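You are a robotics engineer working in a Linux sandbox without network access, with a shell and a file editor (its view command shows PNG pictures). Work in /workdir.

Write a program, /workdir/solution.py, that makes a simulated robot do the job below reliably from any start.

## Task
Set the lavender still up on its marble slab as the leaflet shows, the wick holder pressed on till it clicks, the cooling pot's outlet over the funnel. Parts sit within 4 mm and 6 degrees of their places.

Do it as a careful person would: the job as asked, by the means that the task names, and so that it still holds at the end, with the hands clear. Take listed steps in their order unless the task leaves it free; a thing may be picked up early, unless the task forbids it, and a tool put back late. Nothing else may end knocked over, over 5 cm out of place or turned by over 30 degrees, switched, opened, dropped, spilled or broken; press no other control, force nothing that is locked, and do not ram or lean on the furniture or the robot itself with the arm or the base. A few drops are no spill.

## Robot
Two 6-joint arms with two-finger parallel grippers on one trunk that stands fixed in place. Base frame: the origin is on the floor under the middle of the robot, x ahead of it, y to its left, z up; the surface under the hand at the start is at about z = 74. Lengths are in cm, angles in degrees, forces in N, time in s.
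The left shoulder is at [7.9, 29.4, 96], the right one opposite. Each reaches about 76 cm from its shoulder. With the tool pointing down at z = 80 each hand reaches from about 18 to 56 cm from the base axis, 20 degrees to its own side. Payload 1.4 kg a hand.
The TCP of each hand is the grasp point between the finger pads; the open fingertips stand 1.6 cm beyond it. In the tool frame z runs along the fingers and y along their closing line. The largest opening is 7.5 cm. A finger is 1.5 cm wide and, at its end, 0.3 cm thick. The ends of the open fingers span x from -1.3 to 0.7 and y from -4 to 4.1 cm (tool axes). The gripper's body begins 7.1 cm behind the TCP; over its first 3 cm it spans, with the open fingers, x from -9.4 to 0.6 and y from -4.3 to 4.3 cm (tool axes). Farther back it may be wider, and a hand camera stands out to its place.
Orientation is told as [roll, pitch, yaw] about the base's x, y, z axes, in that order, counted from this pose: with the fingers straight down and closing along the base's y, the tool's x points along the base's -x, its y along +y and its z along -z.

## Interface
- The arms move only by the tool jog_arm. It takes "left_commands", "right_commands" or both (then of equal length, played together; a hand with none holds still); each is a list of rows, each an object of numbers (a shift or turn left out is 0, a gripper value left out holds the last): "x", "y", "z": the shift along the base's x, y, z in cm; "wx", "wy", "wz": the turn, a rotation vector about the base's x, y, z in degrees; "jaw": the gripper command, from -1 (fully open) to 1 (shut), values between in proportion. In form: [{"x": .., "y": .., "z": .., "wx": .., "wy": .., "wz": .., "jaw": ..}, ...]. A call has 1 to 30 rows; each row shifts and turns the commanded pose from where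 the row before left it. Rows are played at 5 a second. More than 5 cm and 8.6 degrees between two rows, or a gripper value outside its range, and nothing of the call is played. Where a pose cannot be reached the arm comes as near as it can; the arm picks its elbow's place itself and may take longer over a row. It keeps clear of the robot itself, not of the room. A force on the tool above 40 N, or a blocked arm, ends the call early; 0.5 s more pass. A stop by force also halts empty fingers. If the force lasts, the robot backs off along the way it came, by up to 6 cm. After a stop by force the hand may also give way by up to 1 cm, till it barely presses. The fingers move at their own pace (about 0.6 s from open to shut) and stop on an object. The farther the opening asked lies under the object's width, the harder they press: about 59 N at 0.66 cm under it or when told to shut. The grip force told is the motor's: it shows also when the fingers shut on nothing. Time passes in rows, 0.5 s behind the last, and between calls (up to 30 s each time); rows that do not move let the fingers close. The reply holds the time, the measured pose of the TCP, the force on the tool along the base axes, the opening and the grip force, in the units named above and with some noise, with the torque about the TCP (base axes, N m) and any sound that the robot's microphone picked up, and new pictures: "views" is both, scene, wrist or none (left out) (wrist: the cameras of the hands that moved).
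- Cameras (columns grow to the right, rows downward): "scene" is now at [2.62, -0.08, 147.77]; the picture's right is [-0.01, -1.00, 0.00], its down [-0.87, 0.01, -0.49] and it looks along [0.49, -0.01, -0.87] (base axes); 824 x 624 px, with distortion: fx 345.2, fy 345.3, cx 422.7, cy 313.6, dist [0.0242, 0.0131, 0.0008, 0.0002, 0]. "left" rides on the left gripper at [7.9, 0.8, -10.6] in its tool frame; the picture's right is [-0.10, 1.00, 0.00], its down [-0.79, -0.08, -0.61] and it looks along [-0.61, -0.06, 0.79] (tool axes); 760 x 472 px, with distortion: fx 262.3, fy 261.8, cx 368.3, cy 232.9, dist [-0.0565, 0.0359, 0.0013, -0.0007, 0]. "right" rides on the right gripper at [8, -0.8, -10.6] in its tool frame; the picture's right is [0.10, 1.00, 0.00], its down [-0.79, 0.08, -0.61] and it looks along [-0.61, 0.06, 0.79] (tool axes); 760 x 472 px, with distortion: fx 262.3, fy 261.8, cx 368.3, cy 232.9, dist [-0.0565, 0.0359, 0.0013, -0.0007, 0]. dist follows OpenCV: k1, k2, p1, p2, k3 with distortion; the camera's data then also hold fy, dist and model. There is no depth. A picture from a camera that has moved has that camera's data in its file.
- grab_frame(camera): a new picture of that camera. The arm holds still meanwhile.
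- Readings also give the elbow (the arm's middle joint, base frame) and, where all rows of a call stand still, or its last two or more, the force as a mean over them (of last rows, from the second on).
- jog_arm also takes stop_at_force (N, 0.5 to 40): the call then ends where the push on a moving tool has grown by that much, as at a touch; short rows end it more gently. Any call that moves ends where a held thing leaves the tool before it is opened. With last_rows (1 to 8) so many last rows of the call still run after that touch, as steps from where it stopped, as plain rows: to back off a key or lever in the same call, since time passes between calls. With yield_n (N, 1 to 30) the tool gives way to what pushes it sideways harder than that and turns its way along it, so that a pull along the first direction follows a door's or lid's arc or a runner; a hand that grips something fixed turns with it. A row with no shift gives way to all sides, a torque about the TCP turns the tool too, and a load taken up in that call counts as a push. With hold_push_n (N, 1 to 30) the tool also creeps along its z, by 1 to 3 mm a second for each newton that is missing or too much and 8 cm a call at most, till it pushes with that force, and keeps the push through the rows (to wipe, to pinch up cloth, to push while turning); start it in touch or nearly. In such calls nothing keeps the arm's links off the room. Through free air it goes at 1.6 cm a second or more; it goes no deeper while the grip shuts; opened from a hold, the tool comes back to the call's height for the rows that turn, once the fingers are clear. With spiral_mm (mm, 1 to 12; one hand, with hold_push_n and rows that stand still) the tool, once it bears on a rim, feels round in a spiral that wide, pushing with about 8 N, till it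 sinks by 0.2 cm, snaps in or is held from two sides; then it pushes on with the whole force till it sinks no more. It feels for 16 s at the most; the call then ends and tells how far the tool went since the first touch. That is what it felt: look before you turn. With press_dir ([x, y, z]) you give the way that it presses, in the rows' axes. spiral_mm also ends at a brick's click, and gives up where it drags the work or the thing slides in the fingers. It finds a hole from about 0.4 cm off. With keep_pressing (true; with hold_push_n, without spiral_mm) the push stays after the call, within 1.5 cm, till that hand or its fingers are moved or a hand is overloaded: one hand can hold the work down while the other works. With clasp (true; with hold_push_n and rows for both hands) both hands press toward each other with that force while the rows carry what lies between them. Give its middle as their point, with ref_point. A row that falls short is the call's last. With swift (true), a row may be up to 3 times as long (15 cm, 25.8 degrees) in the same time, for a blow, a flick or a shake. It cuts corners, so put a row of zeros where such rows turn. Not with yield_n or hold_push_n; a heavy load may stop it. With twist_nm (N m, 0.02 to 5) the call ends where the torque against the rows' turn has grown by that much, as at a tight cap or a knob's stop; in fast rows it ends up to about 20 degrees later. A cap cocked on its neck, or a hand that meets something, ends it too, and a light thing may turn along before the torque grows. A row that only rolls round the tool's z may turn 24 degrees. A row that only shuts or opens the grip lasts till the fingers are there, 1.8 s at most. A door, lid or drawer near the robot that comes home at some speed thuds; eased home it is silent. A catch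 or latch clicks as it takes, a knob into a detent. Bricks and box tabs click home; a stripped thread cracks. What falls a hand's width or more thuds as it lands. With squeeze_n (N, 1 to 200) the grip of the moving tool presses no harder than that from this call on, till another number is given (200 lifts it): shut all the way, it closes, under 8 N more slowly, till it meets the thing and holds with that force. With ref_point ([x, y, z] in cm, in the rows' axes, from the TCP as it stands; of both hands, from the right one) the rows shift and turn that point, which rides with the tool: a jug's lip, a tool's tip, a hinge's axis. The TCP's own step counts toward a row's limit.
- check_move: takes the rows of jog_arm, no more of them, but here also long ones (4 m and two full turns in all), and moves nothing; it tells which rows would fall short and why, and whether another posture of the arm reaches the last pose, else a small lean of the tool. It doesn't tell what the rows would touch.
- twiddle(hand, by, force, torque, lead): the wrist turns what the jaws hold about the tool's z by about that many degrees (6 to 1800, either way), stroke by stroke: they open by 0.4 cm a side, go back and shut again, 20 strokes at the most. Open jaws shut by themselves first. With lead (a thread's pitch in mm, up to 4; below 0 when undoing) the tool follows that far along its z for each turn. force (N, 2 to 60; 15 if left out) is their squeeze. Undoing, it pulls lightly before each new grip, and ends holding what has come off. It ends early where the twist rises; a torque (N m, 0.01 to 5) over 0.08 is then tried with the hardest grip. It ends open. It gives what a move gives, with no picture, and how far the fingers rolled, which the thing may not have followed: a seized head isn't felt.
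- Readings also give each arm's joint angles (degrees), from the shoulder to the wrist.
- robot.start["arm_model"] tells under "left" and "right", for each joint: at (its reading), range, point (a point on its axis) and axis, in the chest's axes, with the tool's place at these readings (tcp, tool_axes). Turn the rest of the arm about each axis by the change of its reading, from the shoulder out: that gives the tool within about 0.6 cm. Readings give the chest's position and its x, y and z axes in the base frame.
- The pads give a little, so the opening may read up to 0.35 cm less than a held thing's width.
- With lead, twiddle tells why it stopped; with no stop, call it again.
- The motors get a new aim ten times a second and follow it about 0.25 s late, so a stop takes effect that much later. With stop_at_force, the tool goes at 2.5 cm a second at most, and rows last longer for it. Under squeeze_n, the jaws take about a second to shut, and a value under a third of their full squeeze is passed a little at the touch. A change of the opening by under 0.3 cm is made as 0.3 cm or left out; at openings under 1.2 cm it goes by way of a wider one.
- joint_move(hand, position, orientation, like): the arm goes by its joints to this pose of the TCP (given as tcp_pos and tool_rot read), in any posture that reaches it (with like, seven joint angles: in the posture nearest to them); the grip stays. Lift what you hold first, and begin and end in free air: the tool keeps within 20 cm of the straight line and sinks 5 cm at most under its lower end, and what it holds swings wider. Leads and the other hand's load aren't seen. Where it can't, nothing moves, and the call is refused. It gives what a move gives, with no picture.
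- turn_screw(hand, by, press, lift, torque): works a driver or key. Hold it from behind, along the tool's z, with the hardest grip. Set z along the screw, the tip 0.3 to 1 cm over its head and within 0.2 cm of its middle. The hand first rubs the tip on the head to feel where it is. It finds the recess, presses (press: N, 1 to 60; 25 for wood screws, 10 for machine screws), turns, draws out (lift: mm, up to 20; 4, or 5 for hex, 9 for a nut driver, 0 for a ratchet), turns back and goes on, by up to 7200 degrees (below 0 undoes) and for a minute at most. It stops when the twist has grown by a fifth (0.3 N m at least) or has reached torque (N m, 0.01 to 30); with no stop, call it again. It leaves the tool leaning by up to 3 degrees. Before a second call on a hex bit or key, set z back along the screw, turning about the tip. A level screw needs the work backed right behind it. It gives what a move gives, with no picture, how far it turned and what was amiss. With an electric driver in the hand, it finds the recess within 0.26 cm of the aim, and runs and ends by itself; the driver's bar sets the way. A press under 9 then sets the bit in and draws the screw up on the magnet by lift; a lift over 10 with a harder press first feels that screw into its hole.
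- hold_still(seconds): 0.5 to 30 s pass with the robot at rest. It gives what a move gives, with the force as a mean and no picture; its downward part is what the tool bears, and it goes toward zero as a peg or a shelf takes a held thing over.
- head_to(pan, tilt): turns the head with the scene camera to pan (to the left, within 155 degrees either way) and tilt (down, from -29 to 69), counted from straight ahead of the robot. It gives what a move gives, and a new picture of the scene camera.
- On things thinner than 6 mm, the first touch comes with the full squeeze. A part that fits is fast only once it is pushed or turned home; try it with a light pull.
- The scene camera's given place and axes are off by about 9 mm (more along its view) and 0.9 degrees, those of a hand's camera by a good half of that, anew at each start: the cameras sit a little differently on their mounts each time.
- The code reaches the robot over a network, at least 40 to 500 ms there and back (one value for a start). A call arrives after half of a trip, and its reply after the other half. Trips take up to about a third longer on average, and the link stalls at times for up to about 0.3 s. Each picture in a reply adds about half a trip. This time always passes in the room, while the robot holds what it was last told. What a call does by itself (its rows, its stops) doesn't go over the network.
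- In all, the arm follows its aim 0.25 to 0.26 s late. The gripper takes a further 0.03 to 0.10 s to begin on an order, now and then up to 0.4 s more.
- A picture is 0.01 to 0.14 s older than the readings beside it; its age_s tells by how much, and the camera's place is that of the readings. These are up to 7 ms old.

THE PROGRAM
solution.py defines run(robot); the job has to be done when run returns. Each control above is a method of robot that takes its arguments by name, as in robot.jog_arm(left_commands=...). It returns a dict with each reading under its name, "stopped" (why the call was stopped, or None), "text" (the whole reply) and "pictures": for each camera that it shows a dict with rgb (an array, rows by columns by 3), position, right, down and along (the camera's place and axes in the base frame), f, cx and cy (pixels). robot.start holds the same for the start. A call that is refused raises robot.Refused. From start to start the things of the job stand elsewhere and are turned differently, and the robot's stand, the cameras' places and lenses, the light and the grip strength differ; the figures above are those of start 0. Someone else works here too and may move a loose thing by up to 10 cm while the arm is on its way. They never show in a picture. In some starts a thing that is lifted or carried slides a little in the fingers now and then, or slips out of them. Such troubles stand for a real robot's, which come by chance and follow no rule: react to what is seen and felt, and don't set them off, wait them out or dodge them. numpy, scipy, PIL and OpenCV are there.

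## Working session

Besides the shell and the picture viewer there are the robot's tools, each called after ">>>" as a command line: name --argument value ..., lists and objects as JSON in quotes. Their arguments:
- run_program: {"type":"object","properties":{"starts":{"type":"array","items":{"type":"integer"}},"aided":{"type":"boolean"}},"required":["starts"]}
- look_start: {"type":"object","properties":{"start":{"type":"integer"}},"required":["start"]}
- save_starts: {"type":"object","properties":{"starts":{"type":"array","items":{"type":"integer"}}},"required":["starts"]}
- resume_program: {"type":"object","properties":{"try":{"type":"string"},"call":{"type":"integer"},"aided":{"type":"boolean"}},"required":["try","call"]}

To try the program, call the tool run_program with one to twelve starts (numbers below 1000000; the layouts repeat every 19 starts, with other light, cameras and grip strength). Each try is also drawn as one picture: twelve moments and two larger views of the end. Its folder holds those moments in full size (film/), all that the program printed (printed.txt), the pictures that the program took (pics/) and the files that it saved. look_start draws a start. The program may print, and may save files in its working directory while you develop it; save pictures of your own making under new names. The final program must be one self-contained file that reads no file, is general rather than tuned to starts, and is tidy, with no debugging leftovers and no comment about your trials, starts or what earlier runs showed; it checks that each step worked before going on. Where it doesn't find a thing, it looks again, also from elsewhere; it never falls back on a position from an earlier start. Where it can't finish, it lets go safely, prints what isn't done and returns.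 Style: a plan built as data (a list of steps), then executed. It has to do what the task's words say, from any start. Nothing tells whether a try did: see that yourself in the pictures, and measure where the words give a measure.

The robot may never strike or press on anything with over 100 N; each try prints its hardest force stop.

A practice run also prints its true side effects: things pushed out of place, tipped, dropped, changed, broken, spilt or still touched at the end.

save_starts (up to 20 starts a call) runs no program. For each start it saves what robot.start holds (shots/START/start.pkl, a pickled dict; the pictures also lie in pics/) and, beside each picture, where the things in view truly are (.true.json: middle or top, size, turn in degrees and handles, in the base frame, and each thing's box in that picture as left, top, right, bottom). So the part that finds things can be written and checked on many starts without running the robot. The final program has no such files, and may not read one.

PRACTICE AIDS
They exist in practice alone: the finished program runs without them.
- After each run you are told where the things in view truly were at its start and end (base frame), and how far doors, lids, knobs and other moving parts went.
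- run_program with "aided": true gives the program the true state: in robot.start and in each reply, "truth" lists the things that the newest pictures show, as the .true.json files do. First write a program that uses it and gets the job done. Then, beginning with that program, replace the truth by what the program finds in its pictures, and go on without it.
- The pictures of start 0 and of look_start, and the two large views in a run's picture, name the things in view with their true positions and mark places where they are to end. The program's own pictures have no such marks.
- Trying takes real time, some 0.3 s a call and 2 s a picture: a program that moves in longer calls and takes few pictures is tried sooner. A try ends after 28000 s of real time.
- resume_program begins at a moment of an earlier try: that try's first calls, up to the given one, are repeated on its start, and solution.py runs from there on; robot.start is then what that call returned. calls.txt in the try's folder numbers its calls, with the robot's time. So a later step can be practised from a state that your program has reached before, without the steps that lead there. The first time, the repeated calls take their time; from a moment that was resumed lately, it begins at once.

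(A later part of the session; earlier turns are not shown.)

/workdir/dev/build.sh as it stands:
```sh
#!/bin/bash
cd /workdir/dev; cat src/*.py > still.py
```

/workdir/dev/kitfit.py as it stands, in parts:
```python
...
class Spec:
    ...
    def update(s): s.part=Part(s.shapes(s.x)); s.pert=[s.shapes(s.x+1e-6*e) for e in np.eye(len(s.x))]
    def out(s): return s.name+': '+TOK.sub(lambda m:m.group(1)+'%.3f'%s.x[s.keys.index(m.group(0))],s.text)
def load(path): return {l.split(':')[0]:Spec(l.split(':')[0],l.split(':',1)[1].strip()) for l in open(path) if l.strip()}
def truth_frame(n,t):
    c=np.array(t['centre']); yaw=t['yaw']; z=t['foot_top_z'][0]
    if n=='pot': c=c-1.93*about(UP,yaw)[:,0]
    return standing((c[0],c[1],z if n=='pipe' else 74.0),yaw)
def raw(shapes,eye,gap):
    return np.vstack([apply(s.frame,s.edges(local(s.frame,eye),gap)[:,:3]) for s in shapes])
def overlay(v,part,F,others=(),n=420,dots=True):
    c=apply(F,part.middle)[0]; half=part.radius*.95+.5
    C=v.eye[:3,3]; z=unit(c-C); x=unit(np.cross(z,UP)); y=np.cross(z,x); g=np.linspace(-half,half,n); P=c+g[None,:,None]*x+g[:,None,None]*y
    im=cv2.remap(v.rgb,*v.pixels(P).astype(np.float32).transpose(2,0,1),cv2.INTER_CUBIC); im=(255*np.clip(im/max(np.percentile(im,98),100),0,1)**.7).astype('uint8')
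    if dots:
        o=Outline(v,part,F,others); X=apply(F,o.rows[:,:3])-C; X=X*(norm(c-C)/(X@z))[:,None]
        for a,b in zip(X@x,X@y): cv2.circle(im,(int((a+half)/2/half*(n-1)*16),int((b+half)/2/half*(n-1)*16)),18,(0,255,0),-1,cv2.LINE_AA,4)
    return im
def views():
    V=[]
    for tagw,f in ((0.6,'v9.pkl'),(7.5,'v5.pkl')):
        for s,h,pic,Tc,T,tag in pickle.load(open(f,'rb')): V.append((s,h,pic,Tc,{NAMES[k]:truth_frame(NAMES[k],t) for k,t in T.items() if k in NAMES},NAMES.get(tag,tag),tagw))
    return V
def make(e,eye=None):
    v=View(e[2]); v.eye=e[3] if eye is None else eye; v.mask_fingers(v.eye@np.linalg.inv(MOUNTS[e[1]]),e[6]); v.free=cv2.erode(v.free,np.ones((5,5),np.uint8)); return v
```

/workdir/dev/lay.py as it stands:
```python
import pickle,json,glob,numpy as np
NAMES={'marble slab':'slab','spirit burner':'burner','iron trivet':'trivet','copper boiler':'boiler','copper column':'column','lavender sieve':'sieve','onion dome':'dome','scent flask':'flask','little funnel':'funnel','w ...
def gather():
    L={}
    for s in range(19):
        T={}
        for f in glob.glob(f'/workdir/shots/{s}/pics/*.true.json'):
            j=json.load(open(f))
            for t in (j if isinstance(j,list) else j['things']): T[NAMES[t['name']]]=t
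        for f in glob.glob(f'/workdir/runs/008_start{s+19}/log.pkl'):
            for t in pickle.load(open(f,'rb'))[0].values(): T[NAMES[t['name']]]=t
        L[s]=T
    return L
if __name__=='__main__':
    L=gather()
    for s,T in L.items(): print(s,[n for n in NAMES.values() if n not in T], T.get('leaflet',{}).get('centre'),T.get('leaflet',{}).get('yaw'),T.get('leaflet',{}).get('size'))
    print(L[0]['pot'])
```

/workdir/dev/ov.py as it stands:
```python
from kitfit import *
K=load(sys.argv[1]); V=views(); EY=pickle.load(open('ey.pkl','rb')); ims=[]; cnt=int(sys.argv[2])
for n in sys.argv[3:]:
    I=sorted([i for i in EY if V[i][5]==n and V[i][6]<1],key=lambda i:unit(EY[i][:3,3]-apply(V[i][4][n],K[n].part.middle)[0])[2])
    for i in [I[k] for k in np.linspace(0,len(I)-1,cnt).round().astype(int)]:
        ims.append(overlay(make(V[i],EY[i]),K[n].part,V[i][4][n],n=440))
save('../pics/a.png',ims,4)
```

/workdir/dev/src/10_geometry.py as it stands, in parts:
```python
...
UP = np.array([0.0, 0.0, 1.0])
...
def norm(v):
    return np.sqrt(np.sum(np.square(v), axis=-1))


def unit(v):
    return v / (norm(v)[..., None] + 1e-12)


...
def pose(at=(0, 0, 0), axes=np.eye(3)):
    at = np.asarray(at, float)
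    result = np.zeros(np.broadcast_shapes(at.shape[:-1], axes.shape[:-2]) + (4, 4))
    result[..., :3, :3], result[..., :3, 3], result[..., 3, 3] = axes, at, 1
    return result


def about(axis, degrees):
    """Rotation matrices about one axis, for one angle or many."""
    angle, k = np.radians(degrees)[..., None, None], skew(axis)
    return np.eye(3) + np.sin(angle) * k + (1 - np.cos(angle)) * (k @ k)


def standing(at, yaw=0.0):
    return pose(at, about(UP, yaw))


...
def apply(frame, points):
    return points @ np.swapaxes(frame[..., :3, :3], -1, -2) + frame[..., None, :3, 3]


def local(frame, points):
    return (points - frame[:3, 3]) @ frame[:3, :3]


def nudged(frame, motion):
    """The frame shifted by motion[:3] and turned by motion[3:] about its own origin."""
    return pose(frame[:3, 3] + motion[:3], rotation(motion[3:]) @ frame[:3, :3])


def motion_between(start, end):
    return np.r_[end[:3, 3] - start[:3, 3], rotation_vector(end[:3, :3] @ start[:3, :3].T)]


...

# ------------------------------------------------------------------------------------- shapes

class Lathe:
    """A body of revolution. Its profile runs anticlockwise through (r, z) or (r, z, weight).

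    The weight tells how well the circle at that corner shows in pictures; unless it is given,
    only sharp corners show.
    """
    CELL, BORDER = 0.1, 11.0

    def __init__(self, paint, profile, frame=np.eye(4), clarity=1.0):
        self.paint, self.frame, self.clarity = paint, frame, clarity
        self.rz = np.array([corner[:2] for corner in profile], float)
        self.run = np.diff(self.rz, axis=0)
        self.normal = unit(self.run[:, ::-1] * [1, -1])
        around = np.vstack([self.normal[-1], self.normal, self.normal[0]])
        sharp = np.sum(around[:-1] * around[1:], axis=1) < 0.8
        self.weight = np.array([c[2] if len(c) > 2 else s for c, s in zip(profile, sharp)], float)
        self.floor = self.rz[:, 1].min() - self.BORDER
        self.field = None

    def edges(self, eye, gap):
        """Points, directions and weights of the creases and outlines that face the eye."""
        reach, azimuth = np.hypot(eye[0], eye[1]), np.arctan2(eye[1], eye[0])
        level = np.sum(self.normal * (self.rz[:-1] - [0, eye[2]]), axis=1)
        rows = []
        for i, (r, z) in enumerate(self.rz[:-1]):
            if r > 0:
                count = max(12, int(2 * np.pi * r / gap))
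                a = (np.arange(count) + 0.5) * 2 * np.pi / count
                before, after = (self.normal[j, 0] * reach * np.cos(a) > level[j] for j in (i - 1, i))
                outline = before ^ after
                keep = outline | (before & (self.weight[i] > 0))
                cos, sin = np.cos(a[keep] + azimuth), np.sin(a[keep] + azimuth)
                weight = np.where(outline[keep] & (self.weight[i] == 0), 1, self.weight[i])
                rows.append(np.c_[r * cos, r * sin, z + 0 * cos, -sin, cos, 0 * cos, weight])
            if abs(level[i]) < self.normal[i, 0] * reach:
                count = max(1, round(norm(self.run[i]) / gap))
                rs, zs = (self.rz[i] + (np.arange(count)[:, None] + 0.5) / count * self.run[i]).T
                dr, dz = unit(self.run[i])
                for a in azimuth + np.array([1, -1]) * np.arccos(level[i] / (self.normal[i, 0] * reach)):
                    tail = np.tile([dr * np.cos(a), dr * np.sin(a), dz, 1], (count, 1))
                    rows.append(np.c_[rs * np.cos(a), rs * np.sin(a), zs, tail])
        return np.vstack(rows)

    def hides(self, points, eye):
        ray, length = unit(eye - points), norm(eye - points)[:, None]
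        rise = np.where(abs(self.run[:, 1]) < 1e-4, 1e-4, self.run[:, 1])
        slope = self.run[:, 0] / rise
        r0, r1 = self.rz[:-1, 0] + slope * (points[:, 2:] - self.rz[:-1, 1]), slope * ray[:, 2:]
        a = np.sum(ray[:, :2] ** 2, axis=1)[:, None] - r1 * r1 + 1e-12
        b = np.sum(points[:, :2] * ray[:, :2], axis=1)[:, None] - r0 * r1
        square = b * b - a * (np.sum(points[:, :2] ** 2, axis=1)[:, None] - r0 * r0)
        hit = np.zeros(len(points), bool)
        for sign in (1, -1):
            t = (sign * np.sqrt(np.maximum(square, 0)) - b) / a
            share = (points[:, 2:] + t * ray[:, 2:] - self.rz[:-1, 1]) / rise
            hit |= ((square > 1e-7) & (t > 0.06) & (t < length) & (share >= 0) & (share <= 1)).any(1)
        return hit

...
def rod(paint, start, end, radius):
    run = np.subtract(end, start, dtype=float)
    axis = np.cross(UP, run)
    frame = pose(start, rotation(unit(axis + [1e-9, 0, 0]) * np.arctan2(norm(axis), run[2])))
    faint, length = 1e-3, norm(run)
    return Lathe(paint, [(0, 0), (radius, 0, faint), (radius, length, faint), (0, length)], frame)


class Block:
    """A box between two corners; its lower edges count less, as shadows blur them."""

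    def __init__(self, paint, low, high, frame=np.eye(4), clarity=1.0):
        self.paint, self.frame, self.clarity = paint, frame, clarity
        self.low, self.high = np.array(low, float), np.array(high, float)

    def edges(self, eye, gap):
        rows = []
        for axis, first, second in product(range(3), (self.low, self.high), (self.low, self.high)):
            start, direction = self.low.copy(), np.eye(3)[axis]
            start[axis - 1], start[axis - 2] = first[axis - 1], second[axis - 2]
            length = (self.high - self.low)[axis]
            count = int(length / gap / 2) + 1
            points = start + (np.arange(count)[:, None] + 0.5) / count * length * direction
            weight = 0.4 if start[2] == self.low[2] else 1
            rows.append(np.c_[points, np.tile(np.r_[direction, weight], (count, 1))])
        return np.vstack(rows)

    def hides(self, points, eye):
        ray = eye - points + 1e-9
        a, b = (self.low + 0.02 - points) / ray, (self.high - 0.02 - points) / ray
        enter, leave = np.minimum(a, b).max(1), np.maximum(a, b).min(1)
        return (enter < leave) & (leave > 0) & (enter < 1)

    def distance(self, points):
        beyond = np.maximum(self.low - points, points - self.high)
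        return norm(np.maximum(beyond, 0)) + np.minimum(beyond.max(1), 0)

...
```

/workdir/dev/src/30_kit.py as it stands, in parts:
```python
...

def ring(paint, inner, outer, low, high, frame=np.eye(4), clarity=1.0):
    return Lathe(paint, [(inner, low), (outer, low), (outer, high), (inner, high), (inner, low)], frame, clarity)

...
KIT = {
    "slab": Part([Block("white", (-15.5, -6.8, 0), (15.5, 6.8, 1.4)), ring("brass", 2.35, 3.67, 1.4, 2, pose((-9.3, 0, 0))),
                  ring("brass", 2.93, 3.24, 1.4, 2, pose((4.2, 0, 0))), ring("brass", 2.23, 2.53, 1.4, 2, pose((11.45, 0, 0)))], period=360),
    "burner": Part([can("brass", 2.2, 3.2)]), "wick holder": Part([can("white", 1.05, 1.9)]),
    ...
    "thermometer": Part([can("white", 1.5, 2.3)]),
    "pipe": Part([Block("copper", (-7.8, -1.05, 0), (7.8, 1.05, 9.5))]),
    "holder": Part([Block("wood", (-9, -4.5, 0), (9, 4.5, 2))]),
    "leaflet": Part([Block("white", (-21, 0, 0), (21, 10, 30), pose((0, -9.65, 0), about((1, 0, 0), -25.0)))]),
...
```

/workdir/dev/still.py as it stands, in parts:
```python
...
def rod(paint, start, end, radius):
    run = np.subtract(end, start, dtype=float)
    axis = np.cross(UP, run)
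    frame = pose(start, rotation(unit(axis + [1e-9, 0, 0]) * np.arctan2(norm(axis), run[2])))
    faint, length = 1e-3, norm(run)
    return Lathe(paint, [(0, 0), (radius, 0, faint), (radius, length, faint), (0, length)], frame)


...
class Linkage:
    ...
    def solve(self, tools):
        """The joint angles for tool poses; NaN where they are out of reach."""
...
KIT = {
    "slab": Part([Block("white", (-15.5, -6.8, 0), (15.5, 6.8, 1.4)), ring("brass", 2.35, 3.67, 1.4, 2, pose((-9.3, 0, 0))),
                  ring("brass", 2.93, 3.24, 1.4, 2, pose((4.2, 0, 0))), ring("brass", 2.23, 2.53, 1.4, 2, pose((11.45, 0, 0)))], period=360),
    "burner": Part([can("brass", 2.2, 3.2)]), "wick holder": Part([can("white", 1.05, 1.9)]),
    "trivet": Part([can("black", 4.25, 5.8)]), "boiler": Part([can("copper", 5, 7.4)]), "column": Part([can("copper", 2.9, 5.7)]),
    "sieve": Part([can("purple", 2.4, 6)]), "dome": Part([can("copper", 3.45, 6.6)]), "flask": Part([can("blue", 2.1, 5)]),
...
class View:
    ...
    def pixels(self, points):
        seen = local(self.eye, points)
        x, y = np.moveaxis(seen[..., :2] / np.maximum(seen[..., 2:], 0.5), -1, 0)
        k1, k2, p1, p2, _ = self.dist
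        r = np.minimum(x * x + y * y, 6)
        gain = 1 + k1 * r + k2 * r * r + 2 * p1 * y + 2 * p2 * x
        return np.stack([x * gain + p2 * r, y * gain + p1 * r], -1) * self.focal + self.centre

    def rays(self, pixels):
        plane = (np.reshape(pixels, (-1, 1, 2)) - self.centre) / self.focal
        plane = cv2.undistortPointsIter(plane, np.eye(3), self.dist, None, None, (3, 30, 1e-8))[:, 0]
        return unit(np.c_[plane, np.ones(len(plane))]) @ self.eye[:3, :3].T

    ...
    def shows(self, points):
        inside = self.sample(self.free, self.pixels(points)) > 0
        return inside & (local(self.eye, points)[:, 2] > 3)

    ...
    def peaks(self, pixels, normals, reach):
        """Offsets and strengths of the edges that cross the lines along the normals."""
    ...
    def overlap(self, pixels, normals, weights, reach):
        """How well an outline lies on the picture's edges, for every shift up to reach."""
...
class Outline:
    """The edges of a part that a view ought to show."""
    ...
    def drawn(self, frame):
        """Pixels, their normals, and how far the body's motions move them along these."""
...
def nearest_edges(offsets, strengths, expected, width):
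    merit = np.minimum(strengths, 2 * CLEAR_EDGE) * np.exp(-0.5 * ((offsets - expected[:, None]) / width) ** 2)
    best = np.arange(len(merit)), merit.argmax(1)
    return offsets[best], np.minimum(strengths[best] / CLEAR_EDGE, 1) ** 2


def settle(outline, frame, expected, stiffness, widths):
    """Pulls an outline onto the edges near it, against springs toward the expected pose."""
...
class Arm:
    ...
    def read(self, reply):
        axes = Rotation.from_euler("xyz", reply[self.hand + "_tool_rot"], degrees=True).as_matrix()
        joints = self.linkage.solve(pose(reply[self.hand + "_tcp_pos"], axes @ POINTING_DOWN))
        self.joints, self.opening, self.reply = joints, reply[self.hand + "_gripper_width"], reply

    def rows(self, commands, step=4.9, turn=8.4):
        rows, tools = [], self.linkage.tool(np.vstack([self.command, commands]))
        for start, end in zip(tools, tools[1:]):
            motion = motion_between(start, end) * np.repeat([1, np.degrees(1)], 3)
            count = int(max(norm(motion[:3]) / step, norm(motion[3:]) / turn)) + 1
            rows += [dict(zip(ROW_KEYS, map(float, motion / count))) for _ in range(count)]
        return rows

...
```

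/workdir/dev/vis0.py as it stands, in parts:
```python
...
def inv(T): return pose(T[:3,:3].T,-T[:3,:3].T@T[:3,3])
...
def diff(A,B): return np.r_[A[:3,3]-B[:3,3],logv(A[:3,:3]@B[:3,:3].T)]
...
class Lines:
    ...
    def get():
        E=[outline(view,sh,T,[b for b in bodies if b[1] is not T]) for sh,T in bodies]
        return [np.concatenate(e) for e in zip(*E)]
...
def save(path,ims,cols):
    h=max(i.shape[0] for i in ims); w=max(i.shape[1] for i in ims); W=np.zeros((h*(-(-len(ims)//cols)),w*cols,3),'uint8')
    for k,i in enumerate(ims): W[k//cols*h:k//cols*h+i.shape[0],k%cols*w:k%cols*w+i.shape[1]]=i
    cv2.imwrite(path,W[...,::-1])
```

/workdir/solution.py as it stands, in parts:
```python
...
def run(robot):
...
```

```bash
cd /workdir/dev; export OMP_NUM_THREADS=1 OPENBLAS_NUM_THREADS=1; cat > kit4.txt <<'E'
burner: [Lathe("brass", [(0, 0), (2.2, 0, 0.3), (2.2, z2.0), (r1.5, z2.3), (r0.58, z2.45, 0.5), (r0.58, z3.1, 0), (r0.48, 3.2, 0.4), (0, 3.2)])]
wick holder: [Lathe("steel", [(0, 0), (1.05, 0, 0.3), (1.05, z1.3), (r0.34, z1.3, 0.3), (r0.34, 1.9), (0, 1.9)])]
trivet: [ring("black", r3.82, 4.25, 0, z0.97), ring("black", r3.83, 4.25, z4.84, 5.8)] + [Block("black", (r3.85, -a0.68, z0.97), (r4.15, a0.68, z4.84), standing((0, 0, 0), 45.0 + 90 * k)) for k in range(4)]
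boiler: [Lathe("copper", [(0, 0), (r3.65, 0, 0.3), (r3.65, z0.75, 0), (r4.3, z0.75, 0), (5.0, z2.2), (5.0, z3.2), (r4.2, z4.7), (r2.91, z5.6, 1), (r2.91, 7.4), (r2.66, 7.4, 1), (r2.54, z7.1, 0), (r2.54, 0.7, 0), (0, 0.7)])]
column: [Lathe("copper", [(r1.9, 0, 0), (r2.42, 0, 0.3), (r2.42, z1.05, 0), (2.9, z1.05), (2.9, 5.7), (r2.65, 5.7, 1), (r2.54, 5.4, 0), (r2.54, 1.3, 0), (r1.9, 1.3, 0), (r1.9, 0, 0)])]
sieve: [Lathe("steel", [(0, 0), (2.4, 0, 0.3), (2.4, z2.78), (r0.3, z2.78, 0), (r0.3, z4.59, 0), (r0.65, z4.59), (r0.65, 6.0), (0, 6.0)])]
dome: [Lathe("copper", [(0, 0), (r2.42, 0, 0.3), (r2.42, z0.95, 0), (r2.9, z0.95, 0), (3.45, z2.0, 0), (3.45, z2.8, 0), (r2.55, z3.95), (r1.15, z5.0, 1), (r1.15, 6.6), (r0.9, 6.6, 0.3), (r0.7, z6.4, 1), (r0.7, 5.0, 0), (0, 5.0)])]
flask: [Lathe("blue", [(0, 0), (2.1, 0, 0.3), (2.1, z2.41, 0.7), (r0.93, z3.52, 0.3), (r0.93, 5.0), (r0.72, 5.0, 0.5), (r0.62, 4.85, 0), (r0.62, 3.0, 0), (0, 3.0)])]
funnel: [Lathe("white", [(0, 0), (r0.42, 0, 0.3), (r0.55, z0.2, 0), (r0.55, z0.95, 0), (1.8, z2.09, 1), (1.8, 2.9), (r1.48, 2.9), (r1.48, z2.1, 0.5), (0.15, 1.1, 0), (0, 1.1)])]
pedestal: [Lathe("walnut", [(0, 0), (2.8, 0, 0.3), (2.8, z0.96, 1), (r1.57, z2.19, 0.3), (r1.57, z4.41, 0), (2.8, z5.6, 1), (2.8, 7.0), (r2.25, 7.0, 0.3), (r2.05, z6.8, 0.7), (r2.05, z6.4, 0.5), (0, z6.4)])]
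pot: [Lathe("copper", [(0, 0), (1.9, 0, 0), (1.9, z0.6, 0), (r3.41, z0.6), (r3.41, z7.2, 0), (r3.53, 7.5, 1), (r3.21, 7.5, 1), (3.13, 7.2, 0), (3.13, 1.0, 0), (0, 1.0)]), rod("brass", (3.3, 0, z2.0), (a7.1, 0, z1.8), r0.27), rod("brass", (a7.1, 0, z1.8), (a7.15, 0, z1.25), r0.27)]
coil: [Lathe("brass", [(0, 0), (3.0, 0, 0.3), (3.0, z0.29), (0, z0.29)]), Lathe("brass", [(0, z8.42), (r1.14, z8.42), (r1.14, 10.5), (r0.9, 10.5, 0.3), (r0.7, z10.3, 1), (r0.7, 9.0, 0), (0, 9.0)]), ring("copper", 1.6, 2.45, 0.3, 6.2, clarity=0), rod("brass", (0, 0, 6.2), (0, 0, z8.42), r0.48)]
thermometer: [Lathe("steel", [(0, 0), (r0.4, 0, 0.3), (r0.4, z1.2, 0), (1.5, z1.2), (1.5, 2.3), (r1.36, 2.3, 0.5), (0, 2.3)])]
E
cat > kp.py <<'E'
from kitfit import *
from multiprocessing import Pool
from scipy.spatial import cKDTree
K=load(sys.argv[1]); V=views(); EY=pickle.load(open('ey.pkl','rb'))
def job(n):
    sp=K[n]; I=[i for i in EY if n in V[i][4] and norm(V[i][4][n][:3,3]-EY[i][:3,3])<(32 if sp.part.radius>4 else 24)]; VS={}; FS={}
    for i in I:
        v=make(V[i],EY[i] if i not in (19,45) else None); F=V[i][4][n]; oc=[(S.KIT[m],G) for m,G in V[i][4].items() if m not in(n,'pipe')]; o=Outline(v,sp.part,F,oc)
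        if o.share<.6: continue
        best=None
        for sc in ((-.24,-.18,-.12,-.06,0,.06,.12) if i in (15,19,38,45) else (0,)):
            F1=nudged(F,np.r_[sc*(apply(F,sp.part.middle)[0]-v.eye[:3,3]),0,0,0]); o=Outline(v,sp.part,F1); px,nr,J=o.drawn(F1); R=60 if i in (15,19,38,45) else 5
            sco=v.overlap(px,nr,o.weights,R); b=np.array(np.unravel_index(sco.argmax(),sco.shape))[::-1]-R
            c=apply(F1,sp.part.middle); F2=nudged(F1,np.r_[(v.rays(v.pixels(c)+b)[0]*norm(c[0]-v.eye[:3,3])+v.eye[:3,3]-c[0]),0,0,0])
            for ws in ((4,3),(2,1.5,1)): o=Outline(v,sp.part,F2); F2,H,q=settle(o,F2,F,np.diag(1/np.array([1,1,1,.01,.01,.03])**2),ws)
            if best is None or q>best[0]: best=q,F2
        VS[i]=v; FS[i]=best[1]
    for w in (2,2,1.5,1.5,1,1,1,1):
        N=len(sp.x); H=np.zeros((N,N)); g=np.zeros(N); qs={}
        for i,v in VS.items():
            st=np.diag(1/np.array([.3,.3,.3,.004,.004,.03])**2) if i not in (15,19,38,45) else np.diag(1/np.array([3,3,3,.02,.02,.03])**2)
            o=Outline(v,sp.part,FS[i]); FS[i],_,qs[i]=settle(o,FS[i],V[i][4][n],st,(w*1.5,w)); F=FS[i]; P,Nn,J=o.drawn(F)
            r,c=nearest_edges(*v.peaks(P,Nn,4),np.zeros(len(P)),w); tr=o.weights*c/(1+(r/(.6*w))**2)**2
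            X=raw(sp.part.shapes,o.eye,o.gap); idx=cKDTree(X).query(o.rows[:,:3])[1]; A=np.zeros((len(P),N)); pull=J[:,:3]@F[:3,:3]
            for j,sh in enumerate(sp.pert):
                Y=raw(sh,o.eye,o.gap)
                if Y.shape==X.shape: A[:,j]=np.clip((((Y-X)[idx]/1e-6)*pull).sum(1),-60,60)
            Hc=np.linalg.inv((J.T*tr)@J+st); C=(A.T*tr)@J; H+=(A.T*tr)@A-C@Hc@C.T; g+=(A.T*tr)@r-C@Hc@((J.T*tr)@r-st@motion_between(V[i][4][n],F))
        sp.x+=np.linalg.solve(H+400*np.eye(N),g-400*(sp.x-sp.x0)); sp.update()
    sd=np.sqrt(np.diag(np.linalg.inv(H+400*np.eye(N))))*3
    print(n,len(VS),np.percentile(list(qs.values()),[10,50]),' '.join(f'{k}>{x:.2f}'+('?' if s>.06 else '') for k,x,s in zip(sp.keys,sp.x,sd)),flush=True)
    return sp.out(),{i:V[i][4][n]@np.linalg.inv(FS[i])@VS[i].eye for i in VS if V[i][5]==n}
with Pool(2) as p: R=p.map(job,list(K),1)
open(sys.argv[2],'w').write('\n'.join(r[0] for r in R)); E2=dict(EY)
for r in R: E2.update(r[1])
pickle.dump(E2,open('ey2.pkl','wb'))
E
time python kp.py kit4.txt kit5.txt; sed -i 's/ey.pkl/ey2.pkl/' ov.py;  python ov.py kit5.txt 4 burner boiler trivet pot
```

```text
burner 13 [0.5 0.6] z2.0>2.07 r1.5>1.51? z2.3>2.33? r0.58>0.60 z2.45>2.39 z3.1>3.08? r0.48>0.48
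wick holder 16 [0.58 0.68] z1.3>1.30 r0.34>0.34
boiler 23 [0.45 0.54] r3.65>3.65? z0.75>0.72 r4.3>4.49 z2.2>2.11? z3.2>3.07 r4.2>4.19 z4.7>4.63? r2.91>2.93 z5.6>5.58 r2.66>2.67 r2.54>2.64 z7.1>7.10?
column 17 [0.03 0.61] r1.9>1.87 r2.42>2.36 z1.05>1.16 r2.65>2.65 r2.54>2.61
sieve 9 [0.54 0.6 ] z2.78>2.80 r0.3>0.30 z4.59>4.60 r0.65>0.64
trivet 35 [0.38 0.5 ] r3.82>3.86 z0.97>0.97 r3.83>3.88 z4.84>4.83 r3.85>3.89 a0.68>0.68 r4.15>4.17
dome 8 [0.44 0.51] r2.42>2.38 z0.95>0.92 r2.9>2.87 z2.0>1.89? z2.8>2.76 r2.55>2.54? z3.95>3.93? r1.15>1.16 z5.0>4.99 r0.9>0.89 r0.7>0.71 z6.4>6.40
flask 17 [0.37 0.48] z2.41>2.39 r0.93>0.94 z3.52>3.52 r0.72>0.72 r0.62>0.59
funnel 15 [0.44 0.74] r0.42>0.42 r0.55>0.55 z0.2>0.22 z0.95>0.92 z2.09>2.10 r1.48>1.47 z2.1>2.11
pedestal 40 [0.58 0.66] z0.96>0.92 r1.57>1.59 z2.19>2.16 z4.41>4.40 z5.6>5.60 r2.25>2.24 r2.05>2.08 z6.8>6.80 z6.4>6.41
pot 23 [0.51 0.59] z0.6>0.58 r3.41>3.41 z7.2>7.21? r3.53>3.52 r3.21>3.20 z2.0>2.01? a7.1>7.10? z1.8>1.82? r0.27>0.24 a7.15>7.16? z1.25>1.25?
thermometer 8 [0.41 0.56] r0.4>0.39? z1.2>1.20 r1.36>1.35
coil 15 [0.5  0.56] z0.29>0.31 z8.42>8.42 r1.14>1.14 r0.9>0.88 r0.7>0.71 z10.3>10.29 r0.48>0.48
real	0m30.681s
user	0m55.717s
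sys	0m3.070s
```

View /workdir/pics/a.png

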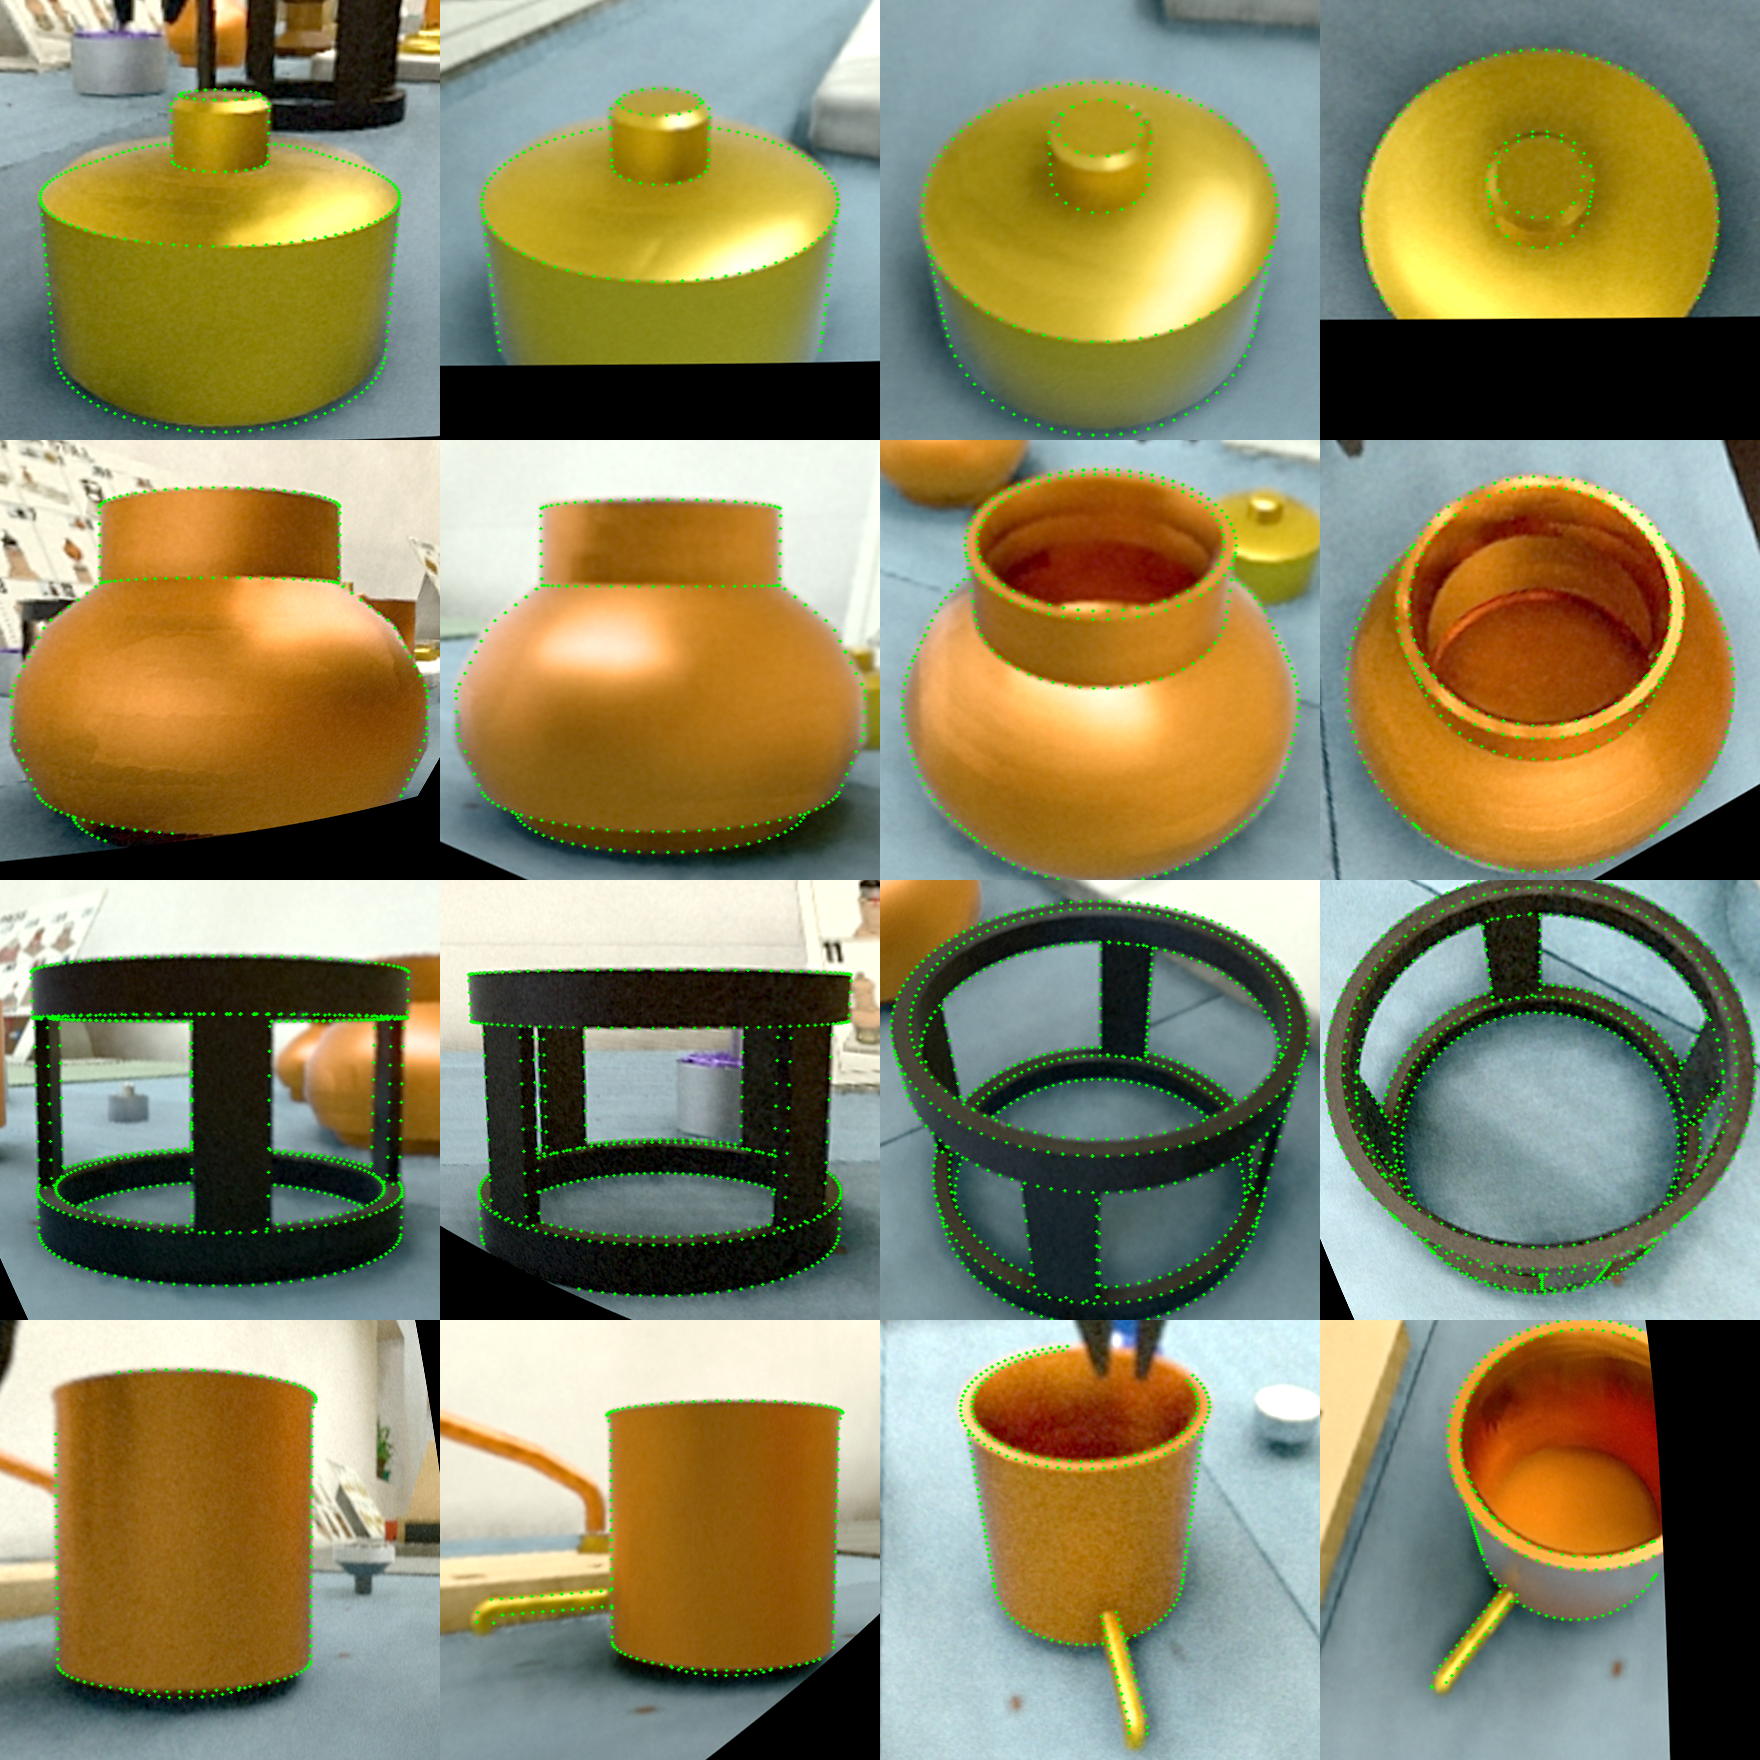

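```bash
cd /workdir/dev; export OMP_NUM_THREADS=1 OPENBLAS_NUM_THREADS=1; cat > t2.py <<'E'
from kitfit import *
V=views(); EY=pickle.load(open('ey.pkl','rb')); L=[]
for i in EY:
    e=V[i]
    if 'pipe' not in e[4]: continue
    F=e[4]['pipe']; v=make(e,EY[i]); c=apply(F,np.array([[-7,0,8],[7,0,2],[0,0,8.]])); d=local(F,v.eye[:3,3][None])[0]-[0,0,5]
    if v.shows(c).sum()>=2: L.append((norm(d)/(abs(d[1])/norm(d)+.01),i,d))
L.sort(key=lambda a:a[0]); print([(i,V[i][5],d.round()) for _,i,d in L[:8]]); print(V[L[0][1]][4]['pipe'][:3,3],V[L[0][1]][4]['holder'][:3,3])
ims=[]
for _,i,d in L[:4]:
    v=make(V[i],EY[i]); F=V[i][4]['pipe']; s=45; x=np.arange(-9.5,9.5,1/s); z=np.arange(11,-1.5,-1/s); P=apply(F,np.stack(np.broadcast_arrays(x[None],0*x[None],z[:,None]),-1))
    im=cv2.remap(v.rgb,*v.pixels(P).astype(np.float32).transpose(2,0,1),cv2.INTER_CUBIC); im=(255*np.clip(im/max(np.percentile(im,98),100),0,1)**.7).astype('uint8')
    for a in range(-9,10):
        for b in range(-1,11): cv2.circle(im,(int((a+9.5)*s),int((11-b)*s)),3 if a%5==0 and b%5==0 else 1,(255,0,0),-1)
    ims.append(im)
save('../pics/a.png',ims,2)
E
python t2.py
```

```text
[(122, 'pipe', array([ -1., -14.,  14.])), (62, 'pot', array([ 10., -19.,  10.])), (24, 'pot', array([-11., -25.,   6.])), (113, 'pot', array([ -2., -27.,  12.])), (57, 'funnel', array([ 16., -23.,  -2.])), (25, 'pot', array([-11., -30.,  -0.])), (23, 'pipe', array([-11., -23.,  13.])), (111, 'pot', array([ -0., -22.,  17.]))]
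[ 58.8 -37.1  74.6] [ 56.3 -37.2  74. ]
```

View /workdir/pics/a.png

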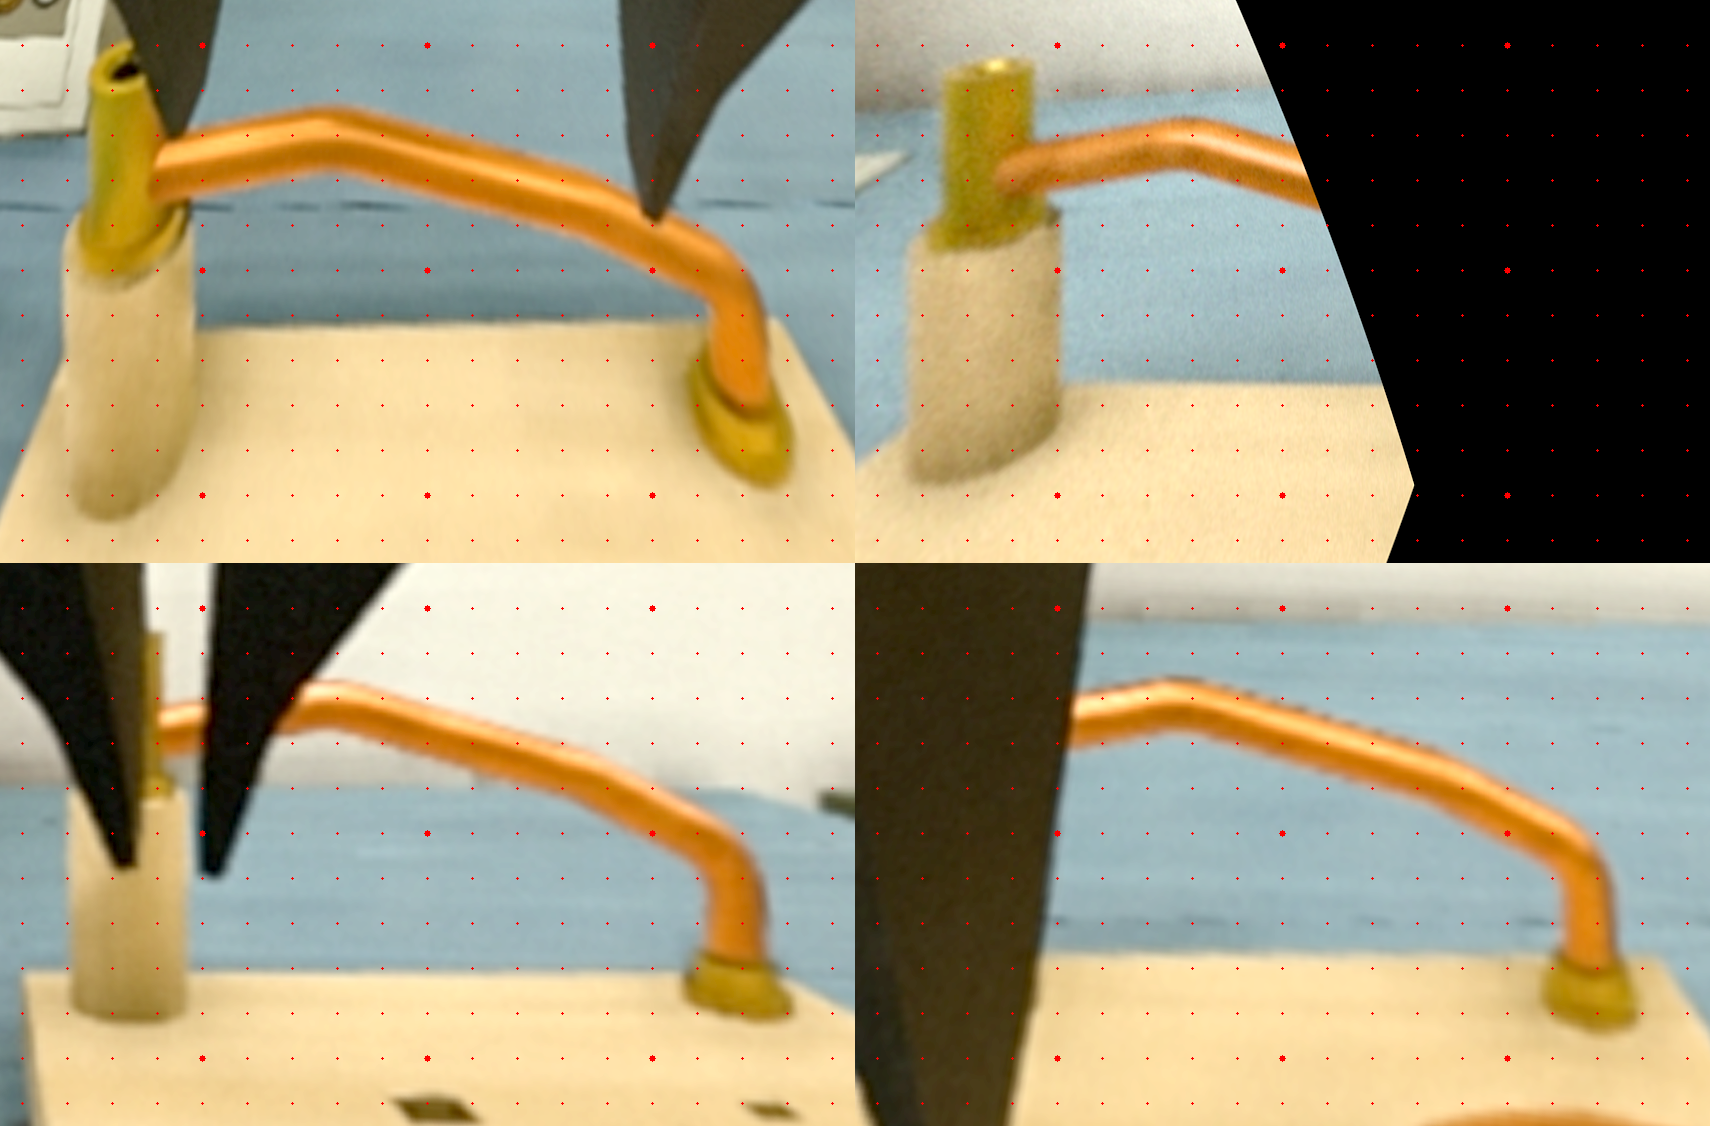

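```bash
cd /workdir/dev; export OMP_NUM_THREADS=1 OPENBLAS_NUM_THREADS=1; python - <<'E'
s=open('src/10_geometry.py').read()
old=s[s.index('class Lathe:'):s.index('    def hides(self, points, eye):\n        ray, length')]
new='''class Lathe:
    """A body of revolution. Its profile runs anticlockwise through (r, z) or (r, z, weight).

    The weight tells how well the crease at that corner shows in pictures; unless it is given,
    only sharp corners show. Outlines always show, but shadows blur them at the foot.
    """
    CELL, BORDER = 0.1, 11.0

    def __init__(self, paint, profile, frame=np.eye(4), clarity=1.0):
        self.paint, self.frame, self.clarity = paint, frame, clarity
        self.rz = np.array([corner[:2] for corner in profile], float)
        self.run = np.diff(self.rz, axis=0)
        self.normal = unit(self.run[:, ::-1] * [1, -1])
        around = np.vstack([self.normal[-1], self.normal, self.normal[0]])
        sharp = np.sum(around[:-1] * around[1:], axis=1) < 0.5
        self.crease = np.array([c[2] if len(c) > 2 else s for c, s in zip(profile, sharp)], float)
        self.floor = self.rz[:, 1].min() - self.BORDER
        self.field = None

    def edges(self, eye, gap):
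        """Points, directions and weights of the creases and outlines that face the eye."""
        reach, azimuth = np.hypot(eye[0], eye[1]), np.arctan2(eye[1], eye[0])
        level = np.sum(self.normal * (self.rz[:-1] - [0, eye[2]]), axis=1)
        rows = [np.zeros((0, 7))]
        for i, (r, z) in enumerate(self.rz[:-1]):
            if r > 0 and self.crease[i] >= 0:
                count = max(12, int(2 * np.pi * r / gap))
                a = (np.arange(count) + 0.5) * 2 * np.pi / count
                before, after = (self.normal[j, 0] * reach * np.cos(a) > level[j] for j in (i - 1, i))
                weight = ((before ^ after) + (before & after) * self.crease[i]) * (1 if z else AT_FOOT)
                cos, sin = np.cos(a + azimuth), np.sin(a + azimuth)
                rows.append(np.c_[r * cos, r * sin, z + 0 * a, -sin, cos, 0 * a, weight])
            if abs(level[i]) < self.normal[i, 0] * reach:
                count = max(1, round(norm(self.run[i]) / gap))
                rs, zs = (self.rz[i] + (np.arange(count)[:, None] + 0.5) / count * self.run[i]).T
                dr, dz = unit(self.run[i])
                for a in azimuth + np.array([1, -1]) * np.arccos(level[i] / (self.normal[i, 0] * reach)):
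                    tail = np.tile([dr * np.cos(a), dr * np.sin(a), dz, GRAZING], (count, 1))
                    rows.append(np.c_[rs * np.cos(a), rs * np.sin(a), zs, tail])
        return np.vstack(rows)

'''
s=s.replace(old,new).replace('''-------- shapes

class Lathe''','''-------- shapes

AT_FOOT = 0.3
GRAZING = 0.7


class Lathe''')
s=s.replace('''    faint, length = 1e-3, norm(run)
    return Lathe(paint, [(0, 0), (radius, 0, faint), (radius, length, faint), (0, length)], frame)
''','''    return Lathe(paint, [(0, 0), (radius, 0, -1), (radius, norm(run), -1), (0, norm(run))], frame)


def tube(paint, bends, radius):
    return [rod(paint, (a[0], 0, a[1]), (b[0], 0, b[1]), radius) for a, b in zip(bends, bends[1:])]


def ring(paint, inner, outer, low, high, x=0.0, crease=1.0, clarity=1.0):
    corners = [(inner, low), (outer, low), (outer, high), (inner, high), (inner, low)]
    return Lathe(paint, [(r, z, crease) for r, z in corners], pose((x, 0, 0)), clarity)
''')
old=s[s.index('class Block:'):s.index('    def hides(self, points, eye):\n        ray = eye - points + 1e-9')]
new='''class Block:
    """A box between two corners."""

    def __init__(self, paint, low, high, frame=np.eye(4), crease=1.0, clarity=1.0):
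        self.paint, self.frame, self.crease, self.clarity = paint, frame, crease, clarity
        self.low, self.high = np.array(low, float), np.array(high, float)

    def edges(self, eye, gap):
        rows = []
        faces = ((self.low, eye < self.low), (self.high, eye > self.high))
        for axis, (first, first_shows), (second, second_shows) in product(range(3), faces, faces):
            start, direction = self.low.copy(), np.eye(3)[axis]
            start[axis - 1], start[axis - 2] = first[axis - 1], second[axis - 2]
            length = (self.high - self.low)[axis]
            count = int(length / gap) + 1
            points = start + (np.arange(count)[:, None] + 0.5) / count * length * direction
            weight = (0, 1, self.crease)[int(first_shows[axis - 1]) + int(second_shows[axis - 2])]
            rows.append(np.c_[points, np.tile(np.r_[direction, weight * (1 if start[2] else AT_FOOT)], (count, 1))])
        return np.vstack(rows)

'''
s=s.replace(old,new); open('src/10_geometry.py','w').write(s)
s=open('src/30_kit.py').read(); s=s[:s.index('def ring')]+s[s.index('def can'):]
s=s.replace('pose((-9.3, 0, 0))','-9.3').replace('pose((4.2, 0, 0))','4.2').replace('pose((11.45, 0, 0))','11.45').replace('(-7.8, -1.05, 0), (7.8, 1.05, 9.5)','(-1, -1.05, 0), (14.5, 1.05, 9.5)').replace('(-9, -4.5, 0), (9, 4.5, 2)','(-2.25, -7, 0), (15.75, 2, 1.8)')
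open('src/30_kit.py','w').write(s)
s=open('kitfit.py').read()
s=s.replace("    return standing((c[0],c[1],z if","    if n=='pipe': c=c-6.75*about(UP,yaw)[:,0]\n    if n=='holder': c=c-6.75*about(UP,yaw)[:,0]+2.5*about(UP,yaw)[:,1]\n    return standing((c[0],c[1],z if")
open('kitfit.py','w').write(s)
E
./build.sh; cat > kit6.txt <<'E'
pipe: [Lathe("brass", [(0, z5.8), (1.05, z5.8, 0), (1.05, z6.2), (r0.85, z6.2, 0), (r0.85, 9.5), (r0.5, 9.5, 0.5), (r0.5, 8.2), (0, 8.2)]), Lathe("brass", [(0, z1.2), (1.05, z1.2), (1.05, z1.7), (0, z1.7)], pose((13.5, 0, 0)))] + tube("copper", [(0.3, z7.15), (a4.5, z7.85), (a10.4, z6.21), (a13.2, z4.8), (a13.55, z3.8), (13.5, z1.7)], r0.53) + [Block("wood", (-a2.25, -a7.0, -0.6), (a15.75, a2.0, z1.2), crease=0.5), Lathe("wood", [(0, z1.2), (r1.2, z1.2, 0), (r1.2, z5.8), (0, z5.8)])]
slab: [Block("white", (-a15.5, -a6.8, 0), (a15.5, a6.8, z1.4), crease=0.6), ring("brass", r2.38, r3.63, z1.4, z2.0, -9.3), ring("brass", r2.95, r3.24, z1.4, z2.0, 4.2), ring("brass", r2.25, r2.53, z1.4, z2.0, a11.45)]
burner: [Lathe("brass", [(0, 0), (2.05, 0), (2.2, 0.15, 0), (2.2, z2.05), (r1.7, z2.4), (0.6, z2.4, 0.5), (0.6, 3.08, 0), (0.48, 3.2, 0.4), (0, 3.2)])]
pot: [Lathe("copper", [(0, 0), (1.9, 0), (1.9, z0.6, 0), (r3.41, z0.6), (r3.41, 7.2), (r3.53, 7.5), (r3.21, 7.5, 1), (3.13, 7.2), (3.13, 1.0, 0), (0, 1.0)])] + tube("brass", [(3.3, z1.9), (a6.9, z1.7), (a7.2, z1.45), (a7.21, 1.0)], 0.3)
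E
sed -i "s/<(32 if sp.part.radius>4 else 24)/<(42 if n=='pipe' else 32 if sp.part.radius>4 else 24)/; s/if m not in(n,'pipe')/if m not in(n,'pipe','holder')/; s/if o.share<.6/if o.share<.4/" kp.py; time python kp.py kit6.txt kit7.txt; cat > t3.py <<'E'
from kitfit import *
K=load('kit7.txt'); V=views(); EY=pickle.load(open('ey.pkl','rb')); ims=[]
for i in (122,62,24,23,34,59):
    v=make(V[i],EY.get(i)); F=V[i][4]['pipe']; F,_,q=settle(Outline(v,K['pipe'].part,F),F,F,np.diag(1/np.array([.3,.3,.3,.01,.01,.03])**2),(6,4,3,2,1)); ims.append(overlay(v,K['pipe'].part,F,n=580))
save('../pics/a.png',ims,3)
E
python t3.py
```

```text
pipe 27 [0.36 0.57] z5.8>5.88 z6.2>6.26 r0.85>0.77 r0.5>0.50 z1.2>1.14 z1.7>1.63? z7.15>7.16? a4.5>4.52? z7.85>7.90 a10.4>10.36? z6.21>6.19? a13.2>13.11? z4.8>4.69? a13.55>13.56? z3.8>3.78? r0.53>0.53 a2.25>2.25 a7.0>7.03 a15.75>15.80 a2.0>2.02 r1.2>1.28
burner 13 [0.57 0.62] z2.05>2.08 r1.7>1.79 z2.4>2.40
pot 31 [0.49 0.6 ] z0.6>0.58 r3.41>3.41 r3.53>3.52 r3.21>3.20 z1.9>1.92? a6.9>6.90? z1.7>1.72? a7.2>7.20? z1.45>1.45? a7.21>7.21?
slab 150 [0.48 0.54] a15.5>15.47 a6.8>6.77 z1.4>1.19 r2.38>2.43 r3.63>3.57 z2.0>1.85 r2.95>2.97 r3.24>3.21 r2.25>2.28 r2.53>2.51 a11.45>11.43
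real	0m43.553s
user	1m3.435s
sys	0m4.852s
```

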